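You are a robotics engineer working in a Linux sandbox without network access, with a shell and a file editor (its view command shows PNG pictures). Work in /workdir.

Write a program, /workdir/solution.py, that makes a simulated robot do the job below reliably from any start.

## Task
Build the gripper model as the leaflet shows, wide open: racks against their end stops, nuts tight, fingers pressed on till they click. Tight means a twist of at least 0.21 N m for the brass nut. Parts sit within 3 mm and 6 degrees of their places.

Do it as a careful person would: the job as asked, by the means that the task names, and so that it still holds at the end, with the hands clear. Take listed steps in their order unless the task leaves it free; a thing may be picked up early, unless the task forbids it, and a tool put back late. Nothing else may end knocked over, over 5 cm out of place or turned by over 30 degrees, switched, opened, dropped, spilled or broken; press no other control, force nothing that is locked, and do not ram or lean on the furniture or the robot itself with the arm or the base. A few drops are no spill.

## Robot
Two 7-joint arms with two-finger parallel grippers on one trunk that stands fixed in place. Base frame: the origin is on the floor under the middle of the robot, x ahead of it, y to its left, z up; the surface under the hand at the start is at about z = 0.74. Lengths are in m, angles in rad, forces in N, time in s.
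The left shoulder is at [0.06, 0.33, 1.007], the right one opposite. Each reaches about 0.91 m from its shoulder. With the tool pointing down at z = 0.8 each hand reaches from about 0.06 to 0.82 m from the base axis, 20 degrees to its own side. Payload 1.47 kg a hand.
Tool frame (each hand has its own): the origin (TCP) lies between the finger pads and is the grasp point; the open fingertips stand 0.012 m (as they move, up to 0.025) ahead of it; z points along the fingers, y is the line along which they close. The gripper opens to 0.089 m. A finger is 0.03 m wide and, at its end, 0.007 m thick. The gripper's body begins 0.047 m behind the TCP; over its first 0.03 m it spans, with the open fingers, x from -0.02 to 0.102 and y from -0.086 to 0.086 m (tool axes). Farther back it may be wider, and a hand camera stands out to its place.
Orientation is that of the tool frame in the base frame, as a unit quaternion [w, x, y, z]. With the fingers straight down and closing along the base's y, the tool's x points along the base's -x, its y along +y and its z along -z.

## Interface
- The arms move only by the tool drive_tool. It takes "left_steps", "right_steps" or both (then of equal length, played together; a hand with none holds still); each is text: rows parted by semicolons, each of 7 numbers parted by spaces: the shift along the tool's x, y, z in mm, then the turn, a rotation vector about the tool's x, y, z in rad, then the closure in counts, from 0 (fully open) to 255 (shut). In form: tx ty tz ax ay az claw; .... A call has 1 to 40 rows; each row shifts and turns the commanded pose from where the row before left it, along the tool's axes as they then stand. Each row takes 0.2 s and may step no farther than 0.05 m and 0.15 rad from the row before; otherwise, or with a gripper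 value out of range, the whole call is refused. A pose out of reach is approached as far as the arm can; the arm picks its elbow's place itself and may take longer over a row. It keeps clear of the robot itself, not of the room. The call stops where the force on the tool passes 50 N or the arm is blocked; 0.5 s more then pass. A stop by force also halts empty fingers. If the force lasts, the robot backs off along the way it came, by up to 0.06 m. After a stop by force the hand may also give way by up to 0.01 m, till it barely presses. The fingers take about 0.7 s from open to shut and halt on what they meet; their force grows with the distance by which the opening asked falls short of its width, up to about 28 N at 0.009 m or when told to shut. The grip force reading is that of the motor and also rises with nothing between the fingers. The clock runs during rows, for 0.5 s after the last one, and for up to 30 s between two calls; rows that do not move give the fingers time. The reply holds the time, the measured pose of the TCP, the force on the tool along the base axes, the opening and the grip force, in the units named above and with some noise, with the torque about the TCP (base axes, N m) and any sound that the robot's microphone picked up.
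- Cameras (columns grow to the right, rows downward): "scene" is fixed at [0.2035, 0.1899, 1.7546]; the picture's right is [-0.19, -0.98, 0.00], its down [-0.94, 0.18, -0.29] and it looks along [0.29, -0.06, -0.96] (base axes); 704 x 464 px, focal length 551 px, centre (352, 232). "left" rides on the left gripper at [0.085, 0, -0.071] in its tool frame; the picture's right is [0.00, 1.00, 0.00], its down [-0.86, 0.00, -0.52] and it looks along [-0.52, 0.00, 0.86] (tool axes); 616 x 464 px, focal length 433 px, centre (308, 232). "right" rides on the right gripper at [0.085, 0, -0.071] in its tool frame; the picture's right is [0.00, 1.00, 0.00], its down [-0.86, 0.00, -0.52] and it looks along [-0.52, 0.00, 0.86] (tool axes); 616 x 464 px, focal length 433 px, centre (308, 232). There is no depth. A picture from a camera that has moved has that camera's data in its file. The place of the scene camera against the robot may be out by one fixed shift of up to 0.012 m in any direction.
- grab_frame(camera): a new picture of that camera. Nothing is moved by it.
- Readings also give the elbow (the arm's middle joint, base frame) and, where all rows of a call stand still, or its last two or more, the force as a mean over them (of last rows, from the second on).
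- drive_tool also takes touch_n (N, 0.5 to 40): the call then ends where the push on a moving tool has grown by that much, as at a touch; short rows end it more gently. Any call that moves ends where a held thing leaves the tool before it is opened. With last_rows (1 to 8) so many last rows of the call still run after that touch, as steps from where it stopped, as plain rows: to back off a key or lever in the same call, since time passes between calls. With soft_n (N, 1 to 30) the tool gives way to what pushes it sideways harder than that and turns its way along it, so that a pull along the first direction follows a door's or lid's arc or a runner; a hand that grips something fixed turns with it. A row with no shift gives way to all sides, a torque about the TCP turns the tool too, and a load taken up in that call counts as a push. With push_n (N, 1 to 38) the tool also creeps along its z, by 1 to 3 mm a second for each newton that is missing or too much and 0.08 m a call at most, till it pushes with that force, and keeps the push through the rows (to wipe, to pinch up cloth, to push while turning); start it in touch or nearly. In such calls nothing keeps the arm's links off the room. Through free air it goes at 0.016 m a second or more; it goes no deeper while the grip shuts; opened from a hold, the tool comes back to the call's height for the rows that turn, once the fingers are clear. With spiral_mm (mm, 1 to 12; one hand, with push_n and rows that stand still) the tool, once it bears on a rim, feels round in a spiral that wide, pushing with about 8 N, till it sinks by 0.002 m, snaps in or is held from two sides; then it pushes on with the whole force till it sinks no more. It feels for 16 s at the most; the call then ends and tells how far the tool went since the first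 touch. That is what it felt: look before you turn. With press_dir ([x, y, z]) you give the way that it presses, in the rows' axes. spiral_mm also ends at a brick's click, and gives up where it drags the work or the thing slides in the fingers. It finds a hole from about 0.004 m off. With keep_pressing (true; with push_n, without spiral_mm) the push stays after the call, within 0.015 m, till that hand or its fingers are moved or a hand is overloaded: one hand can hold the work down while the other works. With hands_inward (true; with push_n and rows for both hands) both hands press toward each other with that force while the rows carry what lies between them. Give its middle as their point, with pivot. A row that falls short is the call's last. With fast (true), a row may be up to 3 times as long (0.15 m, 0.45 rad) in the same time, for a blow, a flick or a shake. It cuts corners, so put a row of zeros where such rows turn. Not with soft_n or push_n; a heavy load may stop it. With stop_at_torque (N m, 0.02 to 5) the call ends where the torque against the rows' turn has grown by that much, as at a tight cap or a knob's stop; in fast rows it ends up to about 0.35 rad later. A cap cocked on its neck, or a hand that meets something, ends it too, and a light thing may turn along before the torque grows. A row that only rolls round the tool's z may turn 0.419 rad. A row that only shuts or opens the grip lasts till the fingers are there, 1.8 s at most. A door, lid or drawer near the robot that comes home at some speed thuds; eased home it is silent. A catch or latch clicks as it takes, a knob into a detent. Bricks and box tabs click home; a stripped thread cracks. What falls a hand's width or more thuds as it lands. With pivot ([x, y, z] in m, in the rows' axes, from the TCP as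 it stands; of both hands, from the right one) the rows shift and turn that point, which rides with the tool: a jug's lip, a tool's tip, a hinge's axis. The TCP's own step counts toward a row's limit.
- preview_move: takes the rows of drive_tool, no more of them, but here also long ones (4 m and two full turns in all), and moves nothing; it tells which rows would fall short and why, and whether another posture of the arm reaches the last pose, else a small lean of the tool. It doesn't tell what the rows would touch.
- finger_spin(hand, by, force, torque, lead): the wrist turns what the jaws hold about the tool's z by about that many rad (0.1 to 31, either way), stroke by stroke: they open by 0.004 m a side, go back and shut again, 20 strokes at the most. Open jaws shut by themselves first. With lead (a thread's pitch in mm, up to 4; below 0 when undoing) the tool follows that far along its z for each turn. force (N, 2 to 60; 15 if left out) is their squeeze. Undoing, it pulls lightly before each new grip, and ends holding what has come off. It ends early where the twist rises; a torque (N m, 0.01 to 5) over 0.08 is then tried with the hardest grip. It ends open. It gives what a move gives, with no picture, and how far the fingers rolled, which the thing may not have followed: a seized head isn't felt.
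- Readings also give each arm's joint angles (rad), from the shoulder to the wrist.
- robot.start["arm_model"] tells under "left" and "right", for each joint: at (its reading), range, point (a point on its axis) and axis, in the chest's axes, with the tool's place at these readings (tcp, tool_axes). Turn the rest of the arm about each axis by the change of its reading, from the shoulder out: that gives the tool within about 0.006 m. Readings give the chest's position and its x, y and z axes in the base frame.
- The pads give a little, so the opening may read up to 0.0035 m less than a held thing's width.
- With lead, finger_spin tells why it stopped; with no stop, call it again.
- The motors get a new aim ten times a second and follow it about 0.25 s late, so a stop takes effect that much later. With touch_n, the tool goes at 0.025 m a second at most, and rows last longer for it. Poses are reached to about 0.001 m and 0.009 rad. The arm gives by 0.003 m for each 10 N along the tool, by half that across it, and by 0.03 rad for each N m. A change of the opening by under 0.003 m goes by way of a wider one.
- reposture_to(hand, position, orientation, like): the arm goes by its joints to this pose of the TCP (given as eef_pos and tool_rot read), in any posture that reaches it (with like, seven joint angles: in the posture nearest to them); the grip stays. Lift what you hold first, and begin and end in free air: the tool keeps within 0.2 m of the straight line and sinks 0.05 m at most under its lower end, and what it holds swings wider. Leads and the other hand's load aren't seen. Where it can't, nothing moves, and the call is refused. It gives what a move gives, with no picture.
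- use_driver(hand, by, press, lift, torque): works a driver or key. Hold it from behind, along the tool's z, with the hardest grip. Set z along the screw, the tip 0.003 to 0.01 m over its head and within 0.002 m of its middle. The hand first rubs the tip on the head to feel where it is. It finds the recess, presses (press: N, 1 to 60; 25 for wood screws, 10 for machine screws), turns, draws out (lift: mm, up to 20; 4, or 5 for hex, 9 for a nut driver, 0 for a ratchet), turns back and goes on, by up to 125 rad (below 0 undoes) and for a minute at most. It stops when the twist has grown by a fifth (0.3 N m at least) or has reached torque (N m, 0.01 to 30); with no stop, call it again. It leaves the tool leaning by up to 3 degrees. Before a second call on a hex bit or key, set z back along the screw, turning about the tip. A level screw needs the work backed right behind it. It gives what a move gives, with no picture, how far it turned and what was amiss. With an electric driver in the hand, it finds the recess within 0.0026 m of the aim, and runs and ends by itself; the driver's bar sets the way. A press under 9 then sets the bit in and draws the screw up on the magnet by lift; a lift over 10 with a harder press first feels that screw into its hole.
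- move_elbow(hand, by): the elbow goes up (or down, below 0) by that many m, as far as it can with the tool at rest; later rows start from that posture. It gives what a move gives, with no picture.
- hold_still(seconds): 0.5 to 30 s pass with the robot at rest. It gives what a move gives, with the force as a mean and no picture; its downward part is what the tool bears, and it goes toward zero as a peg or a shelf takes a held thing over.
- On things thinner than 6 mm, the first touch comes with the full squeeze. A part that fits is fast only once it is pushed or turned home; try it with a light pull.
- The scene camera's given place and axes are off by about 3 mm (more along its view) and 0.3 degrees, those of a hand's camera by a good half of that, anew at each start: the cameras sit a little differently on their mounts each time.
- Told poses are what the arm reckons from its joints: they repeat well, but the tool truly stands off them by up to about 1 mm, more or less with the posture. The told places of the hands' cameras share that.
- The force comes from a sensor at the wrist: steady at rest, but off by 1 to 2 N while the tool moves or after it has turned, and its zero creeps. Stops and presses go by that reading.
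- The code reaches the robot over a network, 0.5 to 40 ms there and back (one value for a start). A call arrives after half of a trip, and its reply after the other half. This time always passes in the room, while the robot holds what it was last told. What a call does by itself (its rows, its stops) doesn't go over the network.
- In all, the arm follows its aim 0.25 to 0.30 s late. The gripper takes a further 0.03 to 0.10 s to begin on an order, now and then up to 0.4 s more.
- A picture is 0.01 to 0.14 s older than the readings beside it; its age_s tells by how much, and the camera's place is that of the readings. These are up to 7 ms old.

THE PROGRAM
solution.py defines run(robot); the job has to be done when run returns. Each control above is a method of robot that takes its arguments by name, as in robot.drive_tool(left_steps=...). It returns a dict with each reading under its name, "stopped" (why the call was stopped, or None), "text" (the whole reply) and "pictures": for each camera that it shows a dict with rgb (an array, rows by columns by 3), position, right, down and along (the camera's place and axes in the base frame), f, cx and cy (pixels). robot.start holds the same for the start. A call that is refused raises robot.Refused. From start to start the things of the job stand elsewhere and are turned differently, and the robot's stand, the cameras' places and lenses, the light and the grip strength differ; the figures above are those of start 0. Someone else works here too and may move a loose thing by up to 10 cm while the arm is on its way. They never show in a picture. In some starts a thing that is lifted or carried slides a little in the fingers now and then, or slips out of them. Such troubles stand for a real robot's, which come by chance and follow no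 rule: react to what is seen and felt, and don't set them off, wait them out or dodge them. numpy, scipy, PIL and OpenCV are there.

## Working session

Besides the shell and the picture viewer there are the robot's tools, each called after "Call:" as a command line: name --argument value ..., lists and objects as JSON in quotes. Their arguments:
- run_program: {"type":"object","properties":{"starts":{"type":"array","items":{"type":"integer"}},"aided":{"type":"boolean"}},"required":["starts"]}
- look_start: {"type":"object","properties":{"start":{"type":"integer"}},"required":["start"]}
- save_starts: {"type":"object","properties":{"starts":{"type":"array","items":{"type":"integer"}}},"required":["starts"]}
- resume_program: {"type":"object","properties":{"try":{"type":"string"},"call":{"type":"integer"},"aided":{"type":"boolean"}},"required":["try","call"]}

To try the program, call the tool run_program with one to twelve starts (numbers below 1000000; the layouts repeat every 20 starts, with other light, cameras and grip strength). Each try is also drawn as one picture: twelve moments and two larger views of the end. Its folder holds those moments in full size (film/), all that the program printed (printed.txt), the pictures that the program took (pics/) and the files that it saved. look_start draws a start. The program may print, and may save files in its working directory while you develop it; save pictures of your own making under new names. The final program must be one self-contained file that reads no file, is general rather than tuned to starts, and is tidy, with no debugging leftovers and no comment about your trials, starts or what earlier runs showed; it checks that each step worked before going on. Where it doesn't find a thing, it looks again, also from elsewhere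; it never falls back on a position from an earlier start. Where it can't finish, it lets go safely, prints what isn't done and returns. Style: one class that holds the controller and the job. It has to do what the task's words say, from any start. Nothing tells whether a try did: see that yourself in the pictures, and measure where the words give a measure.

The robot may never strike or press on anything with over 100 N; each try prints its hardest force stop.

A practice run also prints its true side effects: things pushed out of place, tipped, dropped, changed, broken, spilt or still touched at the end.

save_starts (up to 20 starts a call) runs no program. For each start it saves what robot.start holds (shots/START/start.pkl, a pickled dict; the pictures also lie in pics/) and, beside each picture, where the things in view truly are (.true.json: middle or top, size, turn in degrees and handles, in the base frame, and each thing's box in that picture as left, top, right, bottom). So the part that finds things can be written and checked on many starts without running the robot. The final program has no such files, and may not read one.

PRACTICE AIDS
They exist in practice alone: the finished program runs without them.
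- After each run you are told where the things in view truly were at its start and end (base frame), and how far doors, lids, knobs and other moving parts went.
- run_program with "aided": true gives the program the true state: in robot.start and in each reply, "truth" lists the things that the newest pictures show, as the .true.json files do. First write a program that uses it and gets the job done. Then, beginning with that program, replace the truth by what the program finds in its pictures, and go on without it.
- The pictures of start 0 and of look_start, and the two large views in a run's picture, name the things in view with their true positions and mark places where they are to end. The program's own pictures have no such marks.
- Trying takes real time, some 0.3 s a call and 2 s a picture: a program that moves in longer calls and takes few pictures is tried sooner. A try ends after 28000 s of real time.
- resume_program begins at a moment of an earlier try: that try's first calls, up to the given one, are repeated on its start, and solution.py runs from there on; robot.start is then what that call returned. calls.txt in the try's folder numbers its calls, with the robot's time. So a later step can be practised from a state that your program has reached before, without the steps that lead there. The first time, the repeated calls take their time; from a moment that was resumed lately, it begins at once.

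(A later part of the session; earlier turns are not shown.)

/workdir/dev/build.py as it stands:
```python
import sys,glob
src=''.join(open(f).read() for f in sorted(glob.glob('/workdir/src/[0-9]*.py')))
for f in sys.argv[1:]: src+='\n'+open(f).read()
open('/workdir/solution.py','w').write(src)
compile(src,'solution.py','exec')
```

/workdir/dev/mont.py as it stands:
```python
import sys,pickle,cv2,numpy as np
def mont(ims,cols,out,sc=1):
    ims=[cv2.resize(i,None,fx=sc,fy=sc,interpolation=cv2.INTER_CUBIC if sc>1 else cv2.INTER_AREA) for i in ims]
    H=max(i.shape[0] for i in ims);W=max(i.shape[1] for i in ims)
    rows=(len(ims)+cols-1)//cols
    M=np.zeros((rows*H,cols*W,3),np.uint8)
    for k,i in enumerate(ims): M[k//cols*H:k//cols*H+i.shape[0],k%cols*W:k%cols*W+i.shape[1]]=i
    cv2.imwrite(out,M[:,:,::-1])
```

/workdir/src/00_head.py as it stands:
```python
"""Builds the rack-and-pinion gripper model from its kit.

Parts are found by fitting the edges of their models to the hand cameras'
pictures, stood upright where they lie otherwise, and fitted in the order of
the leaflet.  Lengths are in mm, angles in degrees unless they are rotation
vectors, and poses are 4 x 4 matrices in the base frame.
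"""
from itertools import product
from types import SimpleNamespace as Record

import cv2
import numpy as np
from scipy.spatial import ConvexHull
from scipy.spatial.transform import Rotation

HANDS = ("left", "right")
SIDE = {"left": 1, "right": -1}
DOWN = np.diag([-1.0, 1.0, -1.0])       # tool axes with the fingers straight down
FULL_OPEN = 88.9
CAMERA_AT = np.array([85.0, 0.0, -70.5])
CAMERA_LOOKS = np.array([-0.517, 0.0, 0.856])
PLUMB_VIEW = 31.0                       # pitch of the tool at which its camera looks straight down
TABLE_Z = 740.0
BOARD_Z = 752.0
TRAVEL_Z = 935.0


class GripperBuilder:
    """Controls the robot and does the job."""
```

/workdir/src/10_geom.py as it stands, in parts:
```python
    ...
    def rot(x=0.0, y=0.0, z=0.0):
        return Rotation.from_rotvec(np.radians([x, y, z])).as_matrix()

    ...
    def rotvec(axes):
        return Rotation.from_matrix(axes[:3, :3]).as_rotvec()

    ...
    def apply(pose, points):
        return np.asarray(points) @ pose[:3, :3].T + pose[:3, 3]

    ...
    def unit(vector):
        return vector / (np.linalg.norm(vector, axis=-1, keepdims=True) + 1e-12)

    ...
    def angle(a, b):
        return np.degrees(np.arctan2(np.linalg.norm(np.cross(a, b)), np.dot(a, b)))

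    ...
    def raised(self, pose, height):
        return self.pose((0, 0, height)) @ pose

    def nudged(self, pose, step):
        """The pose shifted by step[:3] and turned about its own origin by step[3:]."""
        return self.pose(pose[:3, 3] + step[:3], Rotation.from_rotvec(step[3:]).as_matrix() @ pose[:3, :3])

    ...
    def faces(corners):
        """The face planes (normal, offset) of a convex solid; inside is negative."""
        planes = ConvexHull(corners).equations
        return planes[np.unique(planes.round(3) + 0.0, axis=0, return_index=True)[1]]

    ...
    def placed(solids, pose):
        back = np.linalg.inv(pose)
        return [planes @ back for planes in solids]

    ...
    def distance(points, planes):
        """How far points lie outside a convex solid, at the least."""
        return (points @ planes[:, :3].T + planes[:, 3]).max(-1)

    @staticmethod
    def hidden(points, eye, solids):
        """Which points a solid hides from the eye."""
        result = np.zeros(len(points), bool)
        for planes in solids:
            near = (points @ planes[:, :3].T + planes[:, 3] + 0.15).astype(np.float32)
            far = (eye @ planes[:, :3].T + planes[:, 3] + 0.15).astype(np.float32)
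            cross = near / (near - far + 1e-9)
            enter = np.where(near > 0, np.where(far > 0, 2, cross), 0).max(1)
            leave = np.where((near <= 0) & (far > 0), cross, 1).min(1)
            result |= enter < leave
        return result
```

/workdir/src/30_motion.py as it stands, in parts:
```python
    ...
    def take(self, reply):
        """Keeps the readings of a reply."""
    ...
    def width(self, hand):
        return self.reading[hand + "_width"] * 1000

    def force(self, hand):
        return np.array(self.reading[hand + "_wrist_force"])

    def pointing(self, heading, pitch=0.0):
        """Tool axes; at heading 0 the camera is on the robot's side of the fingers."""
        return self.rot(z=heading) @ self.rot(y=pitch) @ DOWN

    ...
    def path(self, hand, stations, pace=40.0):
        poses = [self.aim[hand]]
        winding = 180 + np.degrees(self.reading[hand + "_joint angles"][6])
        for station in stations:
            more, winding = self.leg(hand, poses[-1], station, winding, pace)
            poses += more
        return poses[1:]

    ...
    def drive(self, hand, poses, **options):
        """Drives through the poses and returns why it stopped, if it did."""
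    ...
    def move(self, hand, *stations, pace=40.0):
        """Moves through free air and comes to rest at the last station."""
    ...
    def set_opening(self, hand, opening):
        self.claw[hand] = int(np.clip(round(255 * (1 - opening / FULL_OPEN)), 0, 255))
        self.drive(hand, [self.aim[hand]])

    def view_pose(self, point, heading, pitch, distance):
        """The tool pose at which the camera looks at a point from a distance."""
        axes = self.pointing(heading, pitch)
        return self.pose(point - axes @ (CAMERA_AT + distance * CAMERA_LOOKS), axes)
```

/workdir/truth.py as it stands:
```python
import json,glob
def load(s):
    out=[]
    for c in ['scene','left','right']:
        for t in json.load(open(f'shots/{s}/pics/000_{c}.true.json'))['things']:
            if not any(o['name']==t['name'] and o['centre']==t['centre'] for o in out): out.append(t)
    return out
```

View /workdir/start0/pics/000_scene.png

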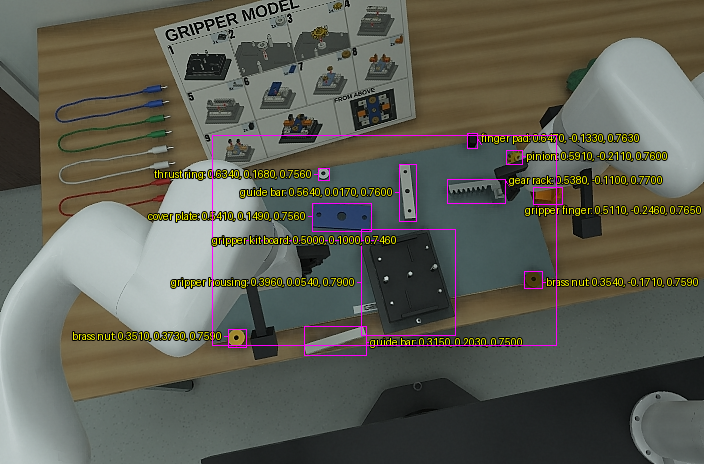

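```bash
cd /workdir; cat > src/05_init.py <<'EOF'
    def __init__(self, robot):
        self.robot = robot
        self.tool = {}
        self.take(robot.start)
        self.aim = dict(self.tool)
        self.claw = dict.fromkeys(HANDS, 0)
        self.mount = {hand: np.zeros(6) for hand in HANDS}
        self.models = self.make_models()

EOF
cat > src/20_models.py <<'EOF'
    # -------------------------------------------------------------------- models

    def model(self, solids, holes=(), slots=(), gap=2.0):
        """Samples the edges of a union of convex solids.

        Holes are (x, y, z, radius, facing) and slots (x, half length, half width, z, facing).
        """
        planes = [self.faces(solid) for solid in solids]
        rows = []

        def line(a, b, first, second):
            length = np.linalg.norm(b - a)
            count = max(1, round(length / gap))
            return [[*a + (b - a) * (k + 0.5) / count, *(b - a) / length, *first, *second, length / count]
                    for k in range(count)]

        for solid in solids:
            hull = ConvexHull(solid)
            for i, neighbours in enumerate(hull.neighbors):
                for j in neighbours[neighbours > i]:
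                    first, second = hull.equations[[i, j], :3]
                    if first @ second < 0.9995:
                        rows += line(*solid[np.intersect1d(hull.simplices[i], hull.simplices[j])], first, second)
        edges = np.array(rows)
        buried = []
        for a, b in ((1, -0.5), (-0.5, 1), (1, 1)):
            beside = edges[:, :3] + 0.2 * (a * edges[:, 6:9] + b * edges[:, 9:12])
            buried.append(np.any([self.distance(beside, solid) < 0 for solid in planes], axis=0))
        rows = list(edges[~(buried[0] | buried[1]) | (buried[2] & (buried[0] != buried[1]))])
        outer = len(rows)
        rims = [(self.lathe(x, y, max(12, round(6.3 * r / gap)), (z, r)), up) for x, y, z, r, up in holes]
        rims += [(self.loft(x, (z, dx, dy))[[0, 1, 3, 2]], up) for x, dx, dy, z, up in slots]
        for rim, up in rims:
            for a, b in zip(rim, np.roll(rim, 1, 0)):
                rows += line(a, b, (0, 0, up), (0, 0, up))
        edges = np.array(rows)
        rounded = (edges[:, 6:9] * edges[:, 9:12]).sum(1) > 0.87
        rounded[outer:] = False
        corners = np.vstack(solids)
        return Record(solids=solids, planes=planes, corners=corners[ConvexHull(corners).vertices],
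                      middle=(corners.min(0) + corners.max(0)) / 2, points=edges[:, :3], tangents=edges[:, 3:6],
                      sides=(edges[:, 6:9], edges[:, 9:12]), lengths=edges[:, 12], rounded=rounded)

    def make_models(self):
        """The kit's parts, each upright with its origin on its underside; the housing's is on its deck."""
        box, loft, lathe = self.box, self.loft, self.lathe

        def pin(x, y, radius, height):
            return lathe(x, y, 16, (0, radius), (height - 2, radius), (height, radius - 1.1))

        def bores(height, *spots):
            return [(x, 0, z, radius, up) for x, radius in spots for z, up in ((0, -1), (height, 1))]

        half = [box(63.1, 69.1, -32.7, 32.7, 0, 10), box(23.3, 56, -14.2, -11.5, 0, 5),
                pin(0, STUD_Y, 4, 33), pin(40, STUD_Y, 3, 12), pin(-40, STUD_Y, 3, 12)]
        housing = [box(-85, 85, -66, 66, -44, -36), box(-69.6, 69.6, -53.65, 53.65, -25.6, 0), pin(0, 0, 4, 23)]
        housing += half + [solid * (-1, -1, 1) for solid in half]
        cog = np.array([(r, side * w, z) for side in (-1, 1) for r, w, z in (
            (13.6, 2.15, 0), (17.5, 1.95, 0), (20.2, 0.6, 0), (13.6, 2.15, 5.6), (17.5, 1.95, 5.6),
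            (20.2, 0.6, 5.6), (13.6, 0.3, 8), (20.2, 0.3, 8))])
        pinion = [lathe(0, 0, 24, (0, 14.15), (8, 14.15)), lathe(0, 0, 24, (8, 8), (16, 8))]
        pinion += [cog @ self.rot(z=30 * k).T for k in range(12)]
        tooth = np.array([(side * w, y, z) for side in (-1, 1) for w, y in ((3.35, -21.7), (1.35, -15.1))
                          for z in (0, 15.5)])
        rack = [box(-9, 9, -10, 10, 0, 25), box(-9, 9, -21.7, -10, 0, 15.5), box(-9, 88.3, -32.7, -21.7, 0, 15.5),
                loft(0, (25, 4.8, 6.5), (32.5, 4.8, 6.5), (35.5, 3.6, 5.3))]
        rack += [tooth + (19.7 + 9.425 * k, 0, 0) for k in range(8)]
        finger = [box(-21, 21, -11, 11, 0, 15.5), box(9, 21, -11, 11, 15.5, 33.5),
                  loft(15, (33.5, 3, 7), (47, 3, 7), (50, 2, 6))]
        return {
            "housing": self.model(housing, [(x, 0, -35, 4.2, 1) for x in (-76.6, 76.6)], gap=3),
            "ring": self.model([lathe(0, 0, 24, (0, 11), (8, 11))], bores(8, (0, 4.2))),
            "pinion": self.model(pinion, bores(16, (0, 4.2))),
            "bar": self.model([box(-55, 55, -10, 10, 0, 16)], bores(16, (0, 4.45), (-40, 3.4), (40, 3.4))),
            "rack": self.model(rack),
            "cover": self.model([box(-54, 54, -24, 24, 0, 8)], bores(8, (0, 8.7), (-STUD_Y, 4.4), (STUD_Y, 4.4))),
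            "nut": self.model([lathe(0, 0, 12, (0, 15), (15, 15))], bores(15, (0, 4.1))),
            "finger": self.model(finger),
            "pad": self.model([box(-7, 7, -11, 11, 0, 22)], slots=[(0, 3, 7, 0, -1)]),
        }

    @staticmethod
    def fingertip(opening):
        """How far the fingertips stand ahead of the TCP."""
        return np.sqrt(55 ** 2 - (opening / 2 - 9) ** 2) - 30

    def hand_solids(self, opening):
        """The fingers and the gripper's body in the tool's frame."""
        tip, inner = self.fingertip(opening), opening / 2
        solids = []
        for side in (-1, 1):
            for levels in (((0, 15, 7), (30, 15, 10)), ((30, 15, 10), (42, 16, 19), (55, 18, 33), (70, 18, 33))):
                solids.append(np.array([(a * half, side * (inner + y), tip - back) for back, half, thick in levels
                                        for a in (-1, 1) for y in (0, thick)]))
        return solids + [self.box(-32, 32, -52, 52, -150, -47)]

EOF
cat > src/40_vision.py <<'EOF'
    # -------------------------------------------------------------------- vision

    def look(self, hand):
        """Takes a picture with a hand's camera and prepares it for edge fitting."""
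        picture = self.robot.grab_frame(camera=hand)["pictures"][hand]
        return self.make_view(picture, hand, self.tool[hand], self.width(hand))

    def make_view(self, picture, hand, tool, opening):
        red, green, blue = cv2.split(cv2.GaussianBlur(picture["rgb"].astype(np.float32), (0, 0), 0.8))
        grey = (red + green + blue) / 3
        channels = cv2.merge([grey, 0.8 * (red - blue), 0.8 * green - 0.4 * (red + blue)])
        gain = 1 / np.sqrt(cv2.GaussianBlur(grey, (0, 0), 4) + 8)[..., None]
        dx, dy = (cv2.Sobel(channels, cv2.CV_32F, *order) * gain for order in ((1, 0), (0, 1)))
        tensor = cv2.merge([(dx * dx).sum(2), (dx * dy).sum(2), (dy * dy).sum(2)])
        axes = Rotation.from_matrix(np.array([picture["right"], picture["down"], picture["along"]]).T).as_matrix()
        view = Record(rgb=picture["rgb"], tensor=tensor, hand=hand, tool=tool, focal=picture["f"],
                      centre=np.array([picture["cx"], picture["cy"]]) - 0.5,
                      told=self.pose(np.array(picture["position"]) * 1000, axes),
                      faint=1 + 2.5 * np.sqrt(np.median(tensor[..., 0] + tensor[..., 2])),
                      fingers=self.placed([self.faces(solid) for solid in self.hand_solids(opening)[:4]], tool))
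        self.remount(view)
        return view

    def remount(self, view):
        view.pose = view.told @ self.nudged(np.eye(4), self.mount[view.hand])

    @staticmethod
    def project(view, points):
        local = (points - view.pose[:3, 3]) @ view.pose[:3, :3]
        return local[..., :2] / np.maximum(local[..., 2:], 1) * view.focal + view.centre

    def visible(self, model, pose, view, cover=()):
        """The indices of the model's edge samples that the view shows."""
        eye = (view.pose[:3, 3] - pose[:3, 3]) @ pose[:3, :3]
        first, second = (((eye - model.points) * side).sum(1) > 0 for side in model.sides)
        index = np.nonzero(np.where(model.rounded, first != second, first | second))[0]
        if len(model.planes) > 1:
            index = index[~self.hidden(model.points[index], eye, model.planes)]
        points = self.apply(pose, model.points[index])
        pixels = self.project(view, points)
        inside = ((pixels > 4) & (pixels < np.array(view.rgb.shape[1::-1]) - 5)).all(1)
        return index[inside & ~self.hidden(points, view.pose[:3, 3], [*view.fingers, *cover], 0.8)]

    def match_edges(self, model, pose, view, index, reach):
        """Looks across each edge sample, up to reach pixels away, for the picture's edge."""
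        points = self.apply(pose, model.points[index])
        pixels = self.project(view, points)
        along = self.project(view, points + 0.1 * model.tangents[index] @ pose[:3, :3].T) - pixels
        lengths = 10 * np.linalg.norm(along, axis=1) * model.lengths[index]
        across = self.unit(along[:, ::-1] * (-1, 1))
        step = max(0.5, reach / 8)
        offsets = np.arange(-8, 9) * step
        grid = (pixels[:, None] + across[:, None] * offsets[:, None]).astype(np.float32)
        xx, xy, yy = cv2.split(cv2.remap(view.tensor, grid[..., 0], grid[..., 1], cv2.INTER_LINEAR))
        nx, ny = across[:, :1], across[:, 1:]
        edge = np.sqrt(np.maximum(3 * (xx * nx * nx + 2 * xy * nx * ny + yy * ny * ny) - 2 * (xx + yy), 0))
        before, here, after = edge[:, :-2], edge[:, 1:-1], edge[:, 2:]
        strength = here ** 2 / (here ** 2 + view.faint ** 2) * ((here >= before) & (here > after))
        merit = strength * np.exp(-0.5 * (offsets[1:-1] / (0.6 * reach)) ** 2) * np.sqrt(here)
        best = np.arange(len(index)), merit.argmax(1)
        bend = before[best] - 2 * here[best] + after[best] - 1e-6
        misses = offsets[1:-1][best[1]] + step * np.clip(0.5 * (before[best] - after[best]) / bend, -0.5, 0.5)
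        local = (points - view.pose[:3, 3]) @ view.pose[:3, :3]
        slope = np.c_[across, -(across * local[:, :2]).sum(1) / local[:, 2]] * (view.focal / local[:, 2:])
        pull = slope @ view.pose[:3, :3].T
        found = strength[best] * lengths
        return Record(misses=misses, length=lengths.sum(), hit=(found * np.exp(-0.5 * (misses / 0.8) ** 2)).sum(),
                      weights=found / ((0.35 * reach) ** 2 + misses ** 2) / 4,
                      by_part=np.c_[pull, np.cross(points - pose[:3, 3], pull)],
                      by_camera=-np.c_[slope, np.cross(local, slope)])

    def fit(self, model, pose, views, slack=(10, 10, 10, 15, 15, 15), frame=np.eye(3), cover=(),
            reaches=(10, 8, 6, 4, 3, 2, 2)):
        """Fits a model's pose to the views and returns it with the share of its edges that were found.

        The slack says how far the guess may be out, along and about the axes of the frame.
        """
        guess = pose
        axes = np.kron(np.eye(2), frame[:3, :3])
        prior = axes @ np.diag(1 / np.r_[slack[:3], np.radians(slack[3:])] ** 2) @ axes.T
        for count, reach in enumerate(reaches):
            if count % 3 == 0:
                shown = [(view, self.visible(model, pose, view, cover)) for view in views]
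            normal = prior.copy()
            right = -prior @ np.r_[pose[:3, 3] - guess[:3, 3], self.rotvec(pose[:3, :3] @ guess[:3, :3].T)]
            matches = [self.match_edges(model, pose, view, index, reach) for view, index in shown if len(index)]
            for match in matches:
                normal += match.by_part.T @ (match.by_part * match.weights[:, None])
                right += match.by_part.T @ (match.weights * match.misses)
            pose = self.nudged(pose, np.linalg.solve(normal, right))
        return pose, sum(match.hit for match in matches) / (20 + sum(match.length for match in matches))

    def calibrate(self, model, pose, views):
        """Fits a model's pose together with the mounts of the cameras that see it."""
        prior = np.r_[np.zeros(6), np.tile(1 / np.array([2, 2, 2, 0.004, 0.004, 0.004]) ** 2, 2)]
        for reach in (8, 6, 4, 3, 2, 2, 2):
            normal = np.diag(prior + 1e-6)
            right = -prior * np.r_[np.zeros(6), self.mount["left"], self.mount["right"]]
            for view in views:
                match = self.match_edges(model, pose, view, self.visible(model, pose, view), reach)
                slopes = np.hstack([match.by_part] + [match.by_camera * (view.hand == hand) for hand in HANDS])
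                normal += slopes.T @ (slopes * match.weights[:, None])
                right += slopes.T @ (match.weights * match.misses)
            step = np.linalg.solve(normal, right).reshape(3, 6)
            pose = self.nudged(pose, step[0])
            for hand, change in zip(HANDS, step[1:]):
                self.mount[hand] += change
            for view in views:
                self.remount(view)
        return pose

EOF
python3 - <<'EOF'
import re
p='/workdir/src/10_geom.py'; s=open(p).read()
s=s.replace('def hidden(points, eye, solids):\n        """Which points a solid hides from the eye."""','def hidden(points, eye, solids, grown=-0.15):\n        """Which points are hidden from the eye by one of the solids."""').replace('+ 0.15).astype','- grown).astype')
open(p,'w').write(s)
p='/workdir/src/00_head.py'; s=open(p).read()
s=s.replace('TRAVEL_Z = 935.0\n','TRAVEL_Z = 935.0\nSTUD_Y = 43.6\n')
open(p,'w').write(s)
EOF
cat > dev/x_common.py <<'EOF'
import pickle
np.set_printoptions(precision=2,suppress=True,linewidth=170)
NAMES={'gripper housing':'housing','thrust ring':'ring','pinion':'pinion','guide bar':'bar','gear rack':'rack','cover plate':'cover','brass nut':'nut','gripper finger':'finger','finger pad':'pad'}
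class Dev(GripperBuilder):
    def __init__(s,robot):
        s.shots=[]; s.things={}; super().__init__(robot); s.note(robot.start)
    def note(s,o):
        for t in o.get('truth') or []: s.things[(t['name'],tuple(t['centre']))]=t
        s.last_truth=o.get('truth') or []
    def look(s,hand,tag=''):
        o=s.robot.grab_frame(camera=hand); s.note(o)
        s.shots.append(dict(tag=tag,cam=hand,pic=o['pictures'][hand],tool=s.tool[hand],width=s.width(hand),mount=s.mount[hand].copy(),truth=o.get('truth')))
        return s.make_view(o['pictures'][hand],hand,s.tool[hand],s.width(hand))
    def true_pose(s,t):
        k=NAMES[t['name']]; c=np.array(t['centre'])*1000
        R=s.rot(z=t['yaw']+(90 if k=='cover' else 0))
        return s.pose(c-R@s.models[k].middle,R)
    def save(s): pickle.dump(s.shots,open('shots.pkl','wb'))
    def say(s,*a): print(f"[{s.reading['time_s']:.0f}]",*a)
    def desc(s,T): return f"{T[:3,3]} yaw {np.degrees(np.arctan2(T[1,0],T[0,0])):.1f} tilt {s.angle(T[:3,2],[0,0,1]):.1f}"
EOF
for s in 6 10 11; do python3 -c "
from truth import load
print($s)
for t in load($s): print('  ',t['name'],t['centre'],t['yaw'],t['tilt'])
"; done
```

```text
6
   gripper housing [0.423, 0.028, 0.791] -94.0 0
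   thrust ring [0.42, 0.18, 0.756] -16.0 0
   pinion [0.297, -0.234, 0.76] 129.0 0
   cover plate [0.304, 0.244, 0.756] -178.0 0
   guide bar [0.522, 0.277, 0.76] 70.0 0
   gear rack [0.438, 0.26, 0.77] -88.0 0
   finger pad [0.486, 0.155, 0.763] -152.0 0
   guide bar [0.262, -0.106, 0.76] 156.0 0
   gear rack [0.461, -0.132, 0.77] 165.0 0
   finger pad [0.238, 0.076, 0.751] -30.0 0
   brass nut [0.228, -0.227, 0.747] -138.0 0
   gripper finger [0.361, -0.26, 0.777] 177.0 0
   yellow plug [0.477, 0.427, 0.746] -11.0 90
   yellow plug [0.512, 0.427, 0.746] -42.0 90
   red plug [0.547, 0.427, 0.746] -84.0 90
   red plug [0.582, 0.427, 0.746] -4.0 90
10
   gripper housing [0.359, 0.108, 0.79] -2.0 1
   thrust ring [0.281, 0.261, 0.744] 89.0 0
   pinion [0.564, -0.013, 0.76] 50.0 0
   cover plate [0.504, 0.215, 0.756] -93.0 0
   guide bar [0.587, 0.31, 0.76] -66.0 0
   gear rack [0.553, 0.414, 0.77] 6.0 0
   finger pad [0.319, 0.325, 0.763] -33.0 0
   guide bar [0.565, -0.219, 0.76] -62.0 0
   gear rack [0.488, -0.11, 0.77] 87.0 0
   finger pad [0.372, -0.076, 0.763] -179.0 0
   brass nut [0.383, 0.395, 0.759] -139.0 0
   gripper finger [0.45, 0.417, 0.777] 167.0 0
   brass nut [0.396, -0.12, 0.759] 155.0 0
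   gripper finger [0.457, -0.193, 0.777] 19.0 0
   gripper kit board [0.45, 0.1, 0.746] -90.0 0
11
   gripper housing [0.375, 0.1, 0.791] -90.0 0
   thrust ring [0.41, 0.23, 0.756] 37.0 0
   pinion [0.277, -0.094, 0.76] 157.0 0
   cover plate [0.525, 0.06, 0.756] 163.0 0
   guide bar [0.548, 0.261, 0.76] -112.0 0
   gear rack [0.438, 0.31, 0.77] -88.0 0
   finger pad [0.364, 0.223, 0.763] -153.0 0
   guide bar [0.505, -0.24, 0.748] 5.0 0
   gear rack [0.436, -0.123, 0.77] 132.0 0
   finger pad [0.365, -0.009, 0.763] -97.0 0
   brass nut [0.295, 0.327, 0.759] 69.0 0
   gripper finger [0.399, 0.401, 0.777] 4.0 0
   brass nut [0.279, -0.217, 0.759] -159.0 0
   gripper finger [0.332, -0.147, 0.777] -174.0 0
   gripper kit board [0.4, 0.1, 0.746] -90.0 0
   yellow plug [0.477, 0.477, 0.746] -11.0 90Traceback (most recent call last):
  File "<string>", line 4, in <module>
    for t in load(10): print('  ',t['name'],t['centre'],t['yaw'],t['tilt'])
                                                        ~^^^^^^^
KeyError: 'yaw'
```

```bash
cd /workdir; cat > dev/x_under.py <<'EOF'
def run(robot):
    b=Dev(robot)
    try: go(b)
    finally: b.save()
def go(b):
    park={h:b.pose((330,SIDE[h]*450,1060),b.pointing(SIDE[h]*150)) for h in HANDS}
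    for h in HANDS: b.move(h,park[h])
    h='left'
    b.move(h,b.view_pose(np.array([430,280,BOARD_Z]),180,PLUMB_VIEW,420)); b.look(h,'survey')
    T={}
    for t in b.last_truth:
        if t['name'] in NAMES and t['centre'][1]>0.05: T[NAMES[t['name']]]=b.true_pose(t)
    V=[]
    for hd,p in((180,31),(90,10),(0,0),(260,10)):
        b.move(h,b.view_pose(T['housing'][:3,3],hd,p,240)); V.append(b.look(h,'housing'))
    H=b.calibrate(b.models['housing'],T['housing'],V)
    b.say('housing',b.desc(H),'true',b.desc(T['housing']),b.mount[h])
    show=b.pose((450,150,1080),b.pointing(90,80))
    for k,at,yaw,wd in(('nut',(0,0,0),15,29),('ring',(0,0,0),0,22),('finger',(-10,0,0),0,22),('pad',(0,0,6),90,14),('rack',(0,0,17),90,18),('bar',(0,0,4),0,20)):
        m=b.models[k]; c=b.apply(T[k],m.middle); V=[]
        for hd,p in((180,15),(90,5)):
            b.move(h,b.view_pose(c,hd,p,200)); V.append(b.look(h,k))
        P,sc=b.fit(m,T[k],V); b.say(k,b.desc(P),round(sc,2),'true',b.desc(T[k]))
        y=np.degrees(np.arctan2(P[1,0],P[0,0]))+yaw
        if k=='ring': y=90
        y=(y-0)%180
        G=b.pose(b.apply(P,at)+[0,0,b.fingertip(wd)+(3 if at[2]==0 else 0)],b.pointing(y))
        b.move(h,b.raised(G,90)); b.set_opening(h,wd+16)
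        b.move(h,G,pace=15); b.look(h,k+' at')
        b.set_opening(h,0); b.say('w',b.width(h),b.reading['left_grasp_force'],b.force(h))
        b.move(h,b.raised(G,160)); b.look(h,k+' held'); b.say('w',b.width(h),b.force(h))
        b.move(h,show)
        c=b.apply(b.tool[h],[0,0,24])
        for i,(hd,p) in enumerate(((90,-55),(120,-35))):
            try: b.move('right',b.view_pose(c,hd,p,150+20*i))
            except RuntimeError as e: print(e)
            b.look('right',k+' under'); b.shots[-1]['other']=b.tool[h]; b.shots[-1]['otherw']=b.width(h)
        b.move('right',b.pose((0,-100,0))@b.tool['right'])
        b.move(h,b.raised(G,160),b.raised(G,8))
        print(b.drive(h,b.path(h,[b.raised(G,-2)],3),touch_n=3))
        b.set_opening(h,wd+16); b.move(h,b.raised(G,140)); b.set_opening(h,89)
EOF
python3 dev/build.py dev/x_common.py dev/x_under.py
```

```text
(no output)
```

Call:
run_program --starts '[11]' --aided true

```text
start 11: the program ran to its end; ended at 248 s after 146 calls; force stops 0; side effects: none; picture: runs/010_start11/film.png
truly, at the start (base frame, m): gripper housing middle [0.375, 0.1, 0.791], turned -90.0 degrees; thrust ring middle [0.41, 0.23, 0.756], turned 37.0 degrees; pinion middle [0.277, -0.094, 0.76], turned 157.0 degrees; cover plate middle [0.525, 0.06, 0.756], turned 163.0 degrees; guide bar middle [0.548, 0.261, 0.76], turned -112.0 degrees; gear rack middle [0.438, 0.31, 0.77], turned -88.0 degrees; finger pad middle [0.364, 0.223, 0.763], turned -153.0 degrees; guide bar middle [0.505, -0.24, 0.748], turned 5.0 degrees; gear rack middle [0.436, -0.123, 0.77], turned 132.0 degrees; finger pad middle [0.365, -0.009, 0.763], turned -97.0 degrees; brass nut middle [0.295, 0.327, 0.759], turned 69.0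 degrees; gripper finger middle [0.399, 0.401, 0.777], turned 4.0 degrees; brass nut middle [0.279, -0.217, 0.759], turned -159.0 degrees; gripper finger middle [0.332, -0.147, 0.777], turned -174.0 degrees; gripper kit board middle [0.4, 0.1, 0.746], turned -90.0 degrees; yellow plug middle [0.477, 0.477, 0.746], turned -11.0 degrees
truly, at the end (base frame, m): gripper housing middle [0.375, 0.1, 0.791], turned -90.0 degrees; thrust ring middle [0.411, 0.23, 0.756], turned 38.0 degrees; pinion middle [0.277, -0.094, 0.76], turned 157.0 degrees; cover plate middle [0.525, 0.06, 0.756], turned 163.0 degrees; guide bar middle [0.549, 0.262, 0.76], turned -113.0 degrees; gear rack middle [0.438, 0.309, 0.77], turned -89.0 degrees; finger pad middle [0.364, 0.223, 0.763], turned -154.0 degrees; guide bar middle [0.505, -0.24, 0.748], turned 5.0 degrees; gear rack middle [0.436, -0.123, 0.77], turned 132.0 degrees; finger pad middle [0.365, -0.009, 0.763], turned -97.0 degrees; brass nut middle [0.293, 0.327, 0.759], turned 69.0 degrees; gripper finger middle [0.4, 0.401, 0.777], turned 3.0 degrees; brass nut middle [0.279, -0.217, 0.759], turned -159.0 degrees; gripper finger middle [0.332, -0.147, 0.777], turned -174.0 degrees; gripper leaflet middle [0.713, 0.188, 0.873], turned -95.0 degrees; red plug middle [0.547, 0.477, 0.746], turned -84.0 degrees
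[29] housing [375.12  99.32 797.44] yaw -90.7 tilt 0.2 true [375.  100.  796.5] yaw -90.0 tilt 0.0 [ 2.95  1.76 -2.56 -0.   -0.01  0.01]
[36] nut [293.12 327.09 751.83] yaw 69.2 tilt 7.8 0.58 true [295.  327.  751.5] yaw 69.0 tilt 0.0
[42] w 28.8 28.0 [ 0.4 -0.8  1. ]
[43] w 28.8 [ 0.4 -0.9  0.1]
the right hand fell short of its goal
stopped in row 4 (left hand): the force on the tool changed by as much as was asked; the commanded pose now lies on the row's line, as far along as the tool got
[83] ring [409.5  229.32 752.39] yaw 43.7 tilt 7.0 0.71 true [410. 230. 752.] yaw 37.0 tilt 0.0
[88] w 21.6 27.7 [-0.2  0.   0. ]
[90] w 21.6 [-0.1 -0.2 -0.3]
stopped in row 4 (left hand): the force on the tool changed by as much as was asked; the commanded pose now lies on the row's line, as far along as the tool got
[114] finger [398.81 400.26 751.53] yaw 3.5 tilt 0.3 0.72 true [399. 401. 752.] yaw 4.0 tilt 0.0
[122] w 22.3 27.6 [-0.6  0.4 -0.2]
[124] w 22.3 [-0.7  1.  -1.1]
stopped in row 4 (left hand): the force on the tool changed by as much as was asked; the commanded pose now lies on the row's line, as far along as the tool got
[153] pad [363.97 222.15 750.54] yaw -153.9 tilt 0.9 0.7 true [364. 223. 752.] yaw -153.0 tilt 0.0
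[159] w 14.0 27.1 [ 0.6 -1.2  1.1]
[160] w 14.0 [ 0.5 -1.2  1. ]
stopped in row 4 (left hand): the force on the tool changed by as much as was asked; the commanded pose now lies on the row's line, as far along as the tool got
[184] rack [448.18 348.83 752.26] yaw -88.6 tilt 0.2 0.62 true [447.95 350.38 752.25] yaw -88.0 tilt 0.0
[192] w 18.0 27.8 [-0.7  1.  -1.4]
[194] w 18.0 [-0.5  1.  -2.4]
stopped in row 4 (left hand): the force on the tool changed by as much as was asked; the commanded pose now lies on the row's line, as far along as the tool got
[223] bar [547.93 260.24 751.66] yaw -113.1 tilt 0.6 0.91 true [548. 261. 752.] yaw -112.0 tilt 0.0
[228] w 20.299999999999997 27.7 [ 0.1 -0.5  0.7]
[230] w 20.299999999999997 [ 0.5 -0.7 -0.2]
stopped in row 4 (left hand): the force on the tool changed by as much as was asked; the commanded pose now lies on the row's line, as far along as the tool got
```

```bash
cd /workdir; cat > dev/show.py <<'EOF'
import sys,pickle
sys.path.insert(0,'/workdir/dev')
from mont import mont
import numpy as np
def show(run,sel,cols=4,crop=None,sc=1,out='/workdir/v/a.png',gam=1):
    S=pickle.load(open(f'/workdir/runs/{run}/shots.pkl','rb'))
    ims=[s['pic']['rgb'] for i,s in enumerate(S) if (sel in s['tag'] if isinstance(sel,str) else i in sel)]
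    if crop: ims=[i[crop[1]:crop[3],crop[0]:crop[2]] for i in ims]
    ims=[(255*(i/255.)**gam).astype(np.uint8) for i in ims]
    mont(ims,cols,out,sc); return [(i,s['tag']) for i,s in enumerate(S)]
EOF
python3 -c "
import sys; sys.path.insert(0,'dev')
from show import *
print(show('010_start11','under',4,(188,122,428,342),1.5,gam=.7))"
```

```text
[(0, 'survey'), (1, 'housing'), (2, 'housing'), (3, 'housing'), (4, 'housing'), (5, 'nut'), (6, 'nut'), (7, 'nut at'), (8, 'nut held'), (9, 'nut under'), (10, 'nut under'), (11, 'ring'), (12, 'ring'), (13, 'ring at'), (14, 'ring held'), (15, 'ring under'), (16, 'ring under'), (17, 'finger'), (18, 'finger'), (19, 'finger at'), (20, 'finger held'), (21, 'finger under'), (22, 'finger under'), (23, 'pad'), (24, 'pad'), (25, 'pad at'), (26, 'pad held'), (27, 'pad under'), (28, 'pad under'), (29, 'rack'), (30, 'rack'), (31, 'rack at'), (32, 'rack held'), (33, 'rack under'), (34, 'rack under'), (35, 'bar'), (36, 'bar'), (37, 'bar at'), (38, 'bar held'), (39, 'bar under'), (40, 'bar under')]
```

View /workdir/v/a.png

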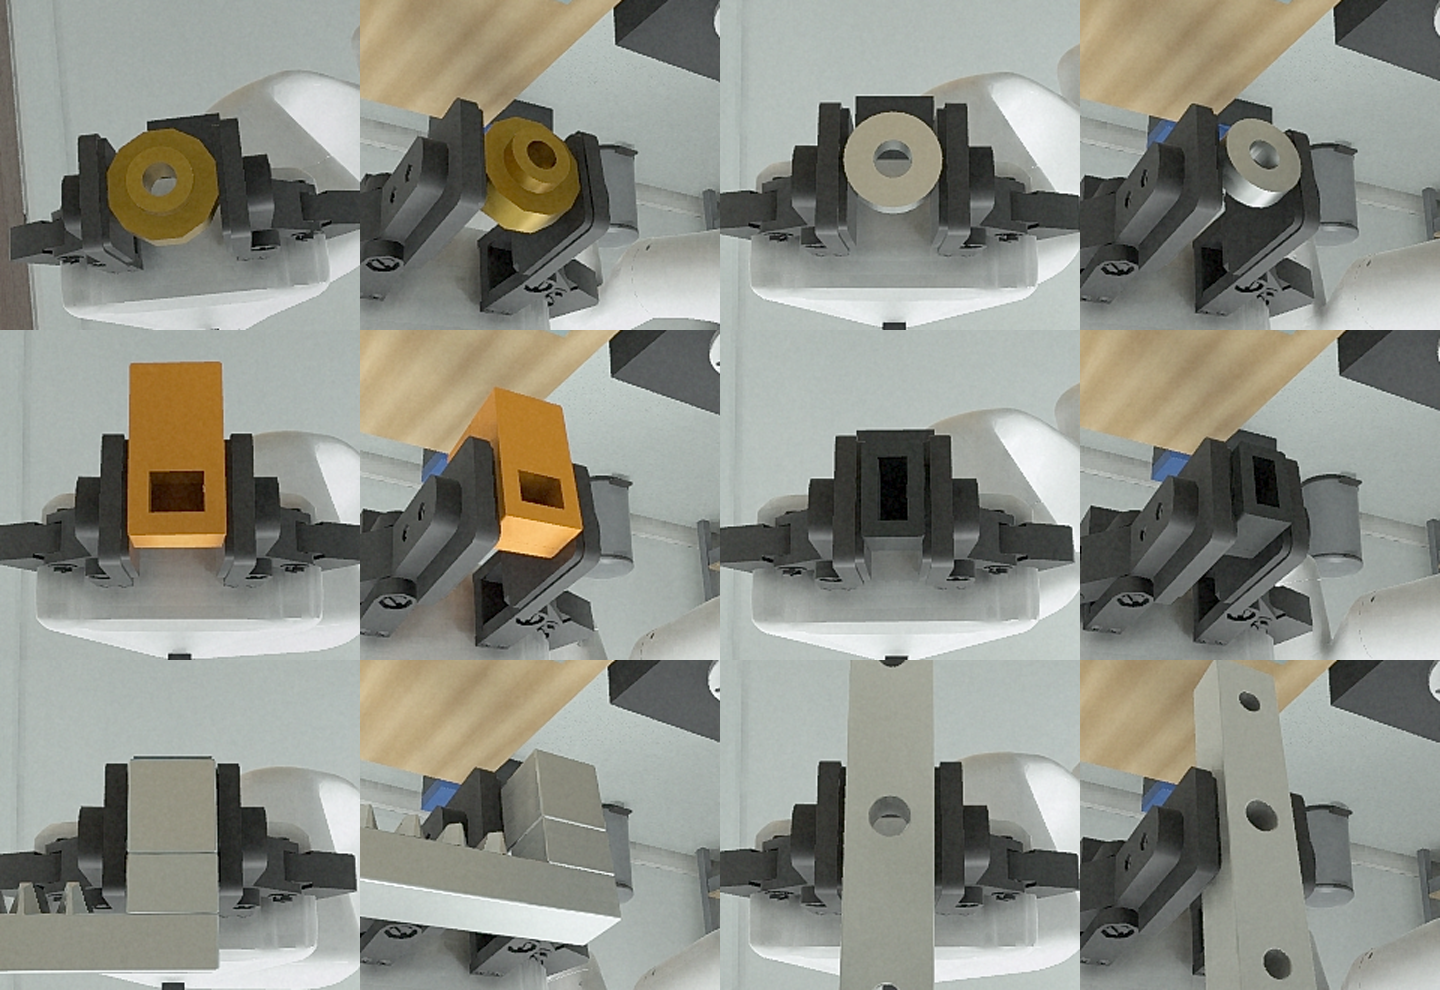

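```bash
cd /workdir; cat > dev/off.py <<'EOF'
# offline access to the class
import sys,glob,pickle,types,numpy as np,cv2
sys.path.insert(0,'/workdir/dev'); sys.path.insert(0,'/workdir')
from mont import mont
src=''.join(open(f).read() for f in sorted(glob.glob('/workdir/src/[0-8]*.py')))+open('/workdir/dev/x_common.py').read()
exec(compile(src,'built','exec'))
def offline(start=0):
    return Dev(types.SimpleNamespace(start=pickle.load(open(f'/workdir/shots/{start}/start.pkl','rb'))))
def shots(run): return pickle.load(open(glob.glob(f'/workdir/runs/{run}*/shots.pkl')[0],'rb'))
def view(b,s):
    if 'mount' in s: b.mount[s['cam']]=s['mount'].copy()
    return b.make_view(s['pic'],s['cam'],s['tool'],s['width'])
def overlay(b,items,v,scale=3,gam=.7,box=None,cover=(),pad=10):
    U=[]
    for m,T in items:
        i=b.visible(m,T,v,cover); U.append(b.project(v,b.apply(T,m.points[i])))
    uv=np.vstack(U)
    if not len(uv): return v.rgb[::4,::4]
    lo=np.maximum(uv.min(0)-pad,0).astype(int); hi=np.minimum(uv.max(0)+pad,v.rgb.shape[1::-1]).astype(int)
    if box: lo,hi=np.array(box[:2]),np.array(box[2:])
    im=(255*(v.rgb[lo[1]:hi[1],lo[0]:hi[0]]/255.)**gam).astype(np.uint8)
    im=cv2.resize(im,None,fx=scale,fy=scale,interpolation=cv2.INTER_CUBIC)
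    for k,u in enumerate(U):
        for p in (u-lo+.5)*scale-.5: cv2.circle(im,tuple(int(x) for x in np.round(p*16)),14,[(255,0,0),(0,255,0),(0,255,255),(255,0,255)][k%4],-1,cv2.LINE_AA,4)
    return im
def dims(b,make,d,T,views,rounds=4,cover=()):
    d=dict(d)
    for r in range(rounds):
        T,sc=b.fit(make(d),T,views,cover=cover,reaches=(8,6,4,3,2,2) if r==0 else (3,2,2))
        for k in d:
            xs=np.arange(-4,5)*(0.4 if r<2 else 0.15); ys=[]
            for x in xs:
                m=make({**d,k:d[k]+x}); ys.append(b.fit(m,T,views,cover=cover,reaches=(2,2))[1])
            ys=np.array(ys); w=np.exp((ys-ys.max())/0.004); d[k]=round(d[k]+(w*xs).sum()/w.sum(),2)
    return d,T,sc
EOF
cat > dev/m5.py <<'EOF'
from off import *
b=offline(); S=shots('010'); out=[]
box,loft,lathe=b.box,b.loft,b.lathe
def held(s,at,yaw,wd,dz): return s['other']@np.linalg.inv(b.pose(np.array(at)+[0,0,b.fingertip(wd)+dz],b.pointing(yaw)))
nut=lambda d:b.model([lathe(0,0,12,(d['h'],d['R']),(15,d['R'])),lathe(0,0,24,(0,d['r']),(d['h'],d['r']))],[(0,0,0,d['hole'],-1)],gap=1.2)
fin=lambda d:b.model([box(-21,21,-d['w'],d['w'],0,d['h']),box(9,21,-d['w'],d['w'],d['h'],33.5)],slots=[(d['x'],d['a'],d['b'],0,-1)],gap=1.2)
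pad=lambda d:b.model([box(-7,7,-11,11,0,22)],slots=[(0,d['a'],d['b'],0,-1)],gap=1.2)
for i,make,d,at,yaws,wd,dz in((9,nut,dict(h=5,R=15,r=8.5,hole=4.1),(0,0,0),[15],29,3),(21,fin,dict(w=11,h=15.5,x=-11.5,a=4.7,b=6.3),(-10,0,0),[0,180],22,3),(27,pad,dict(a=3.2,b=7.2),(0,0,6),[90],14,0)):
    V=[view(b,S[i]),view(b,S[i+1])]; cover=b.placed([b.faces(x) for x in b.hand_solids(wd+2)[:4]],S[i]['other'])
    T=max([b.fit(make(d),held(S[i],at,y,wd,dz),V,reaches=(16,12,8,6,4,3,2)) for y in yaws],key=lambda r:r[1])[0]
    d,T,sc=dims(b,make,d,T,V,cover=cover); print(d,sc)
    out+=[overlay(b,[(make(d),T),(b.model(b.hand_solids(wd)),S[i]['other'])],v,2,box=(168,102,448,362)) for v in V]
mont(out,3,'/workdir/v/a.png')
EOF
cd dev; time python3 m5.py
```

```text
{'h': np.float64(5.03), 'R': np.float64(15.14), 'r': np.float64(8.62), 'hole': np.float64(4.39)} 0.6883710637461238
{'w': np.float64(11.15), 'h': np.float64(16.33), 'x': np.float64(-11.03), 'a': np.float64(4.79), 'b': np.float64(6.27)} 0.8211312590142
{'a': np.float64(3.04), 'b': np.float64(7.15)} 0.5128069773972626
real	0m5.181s
user	0m4.806s
sys	0m0.206s
```

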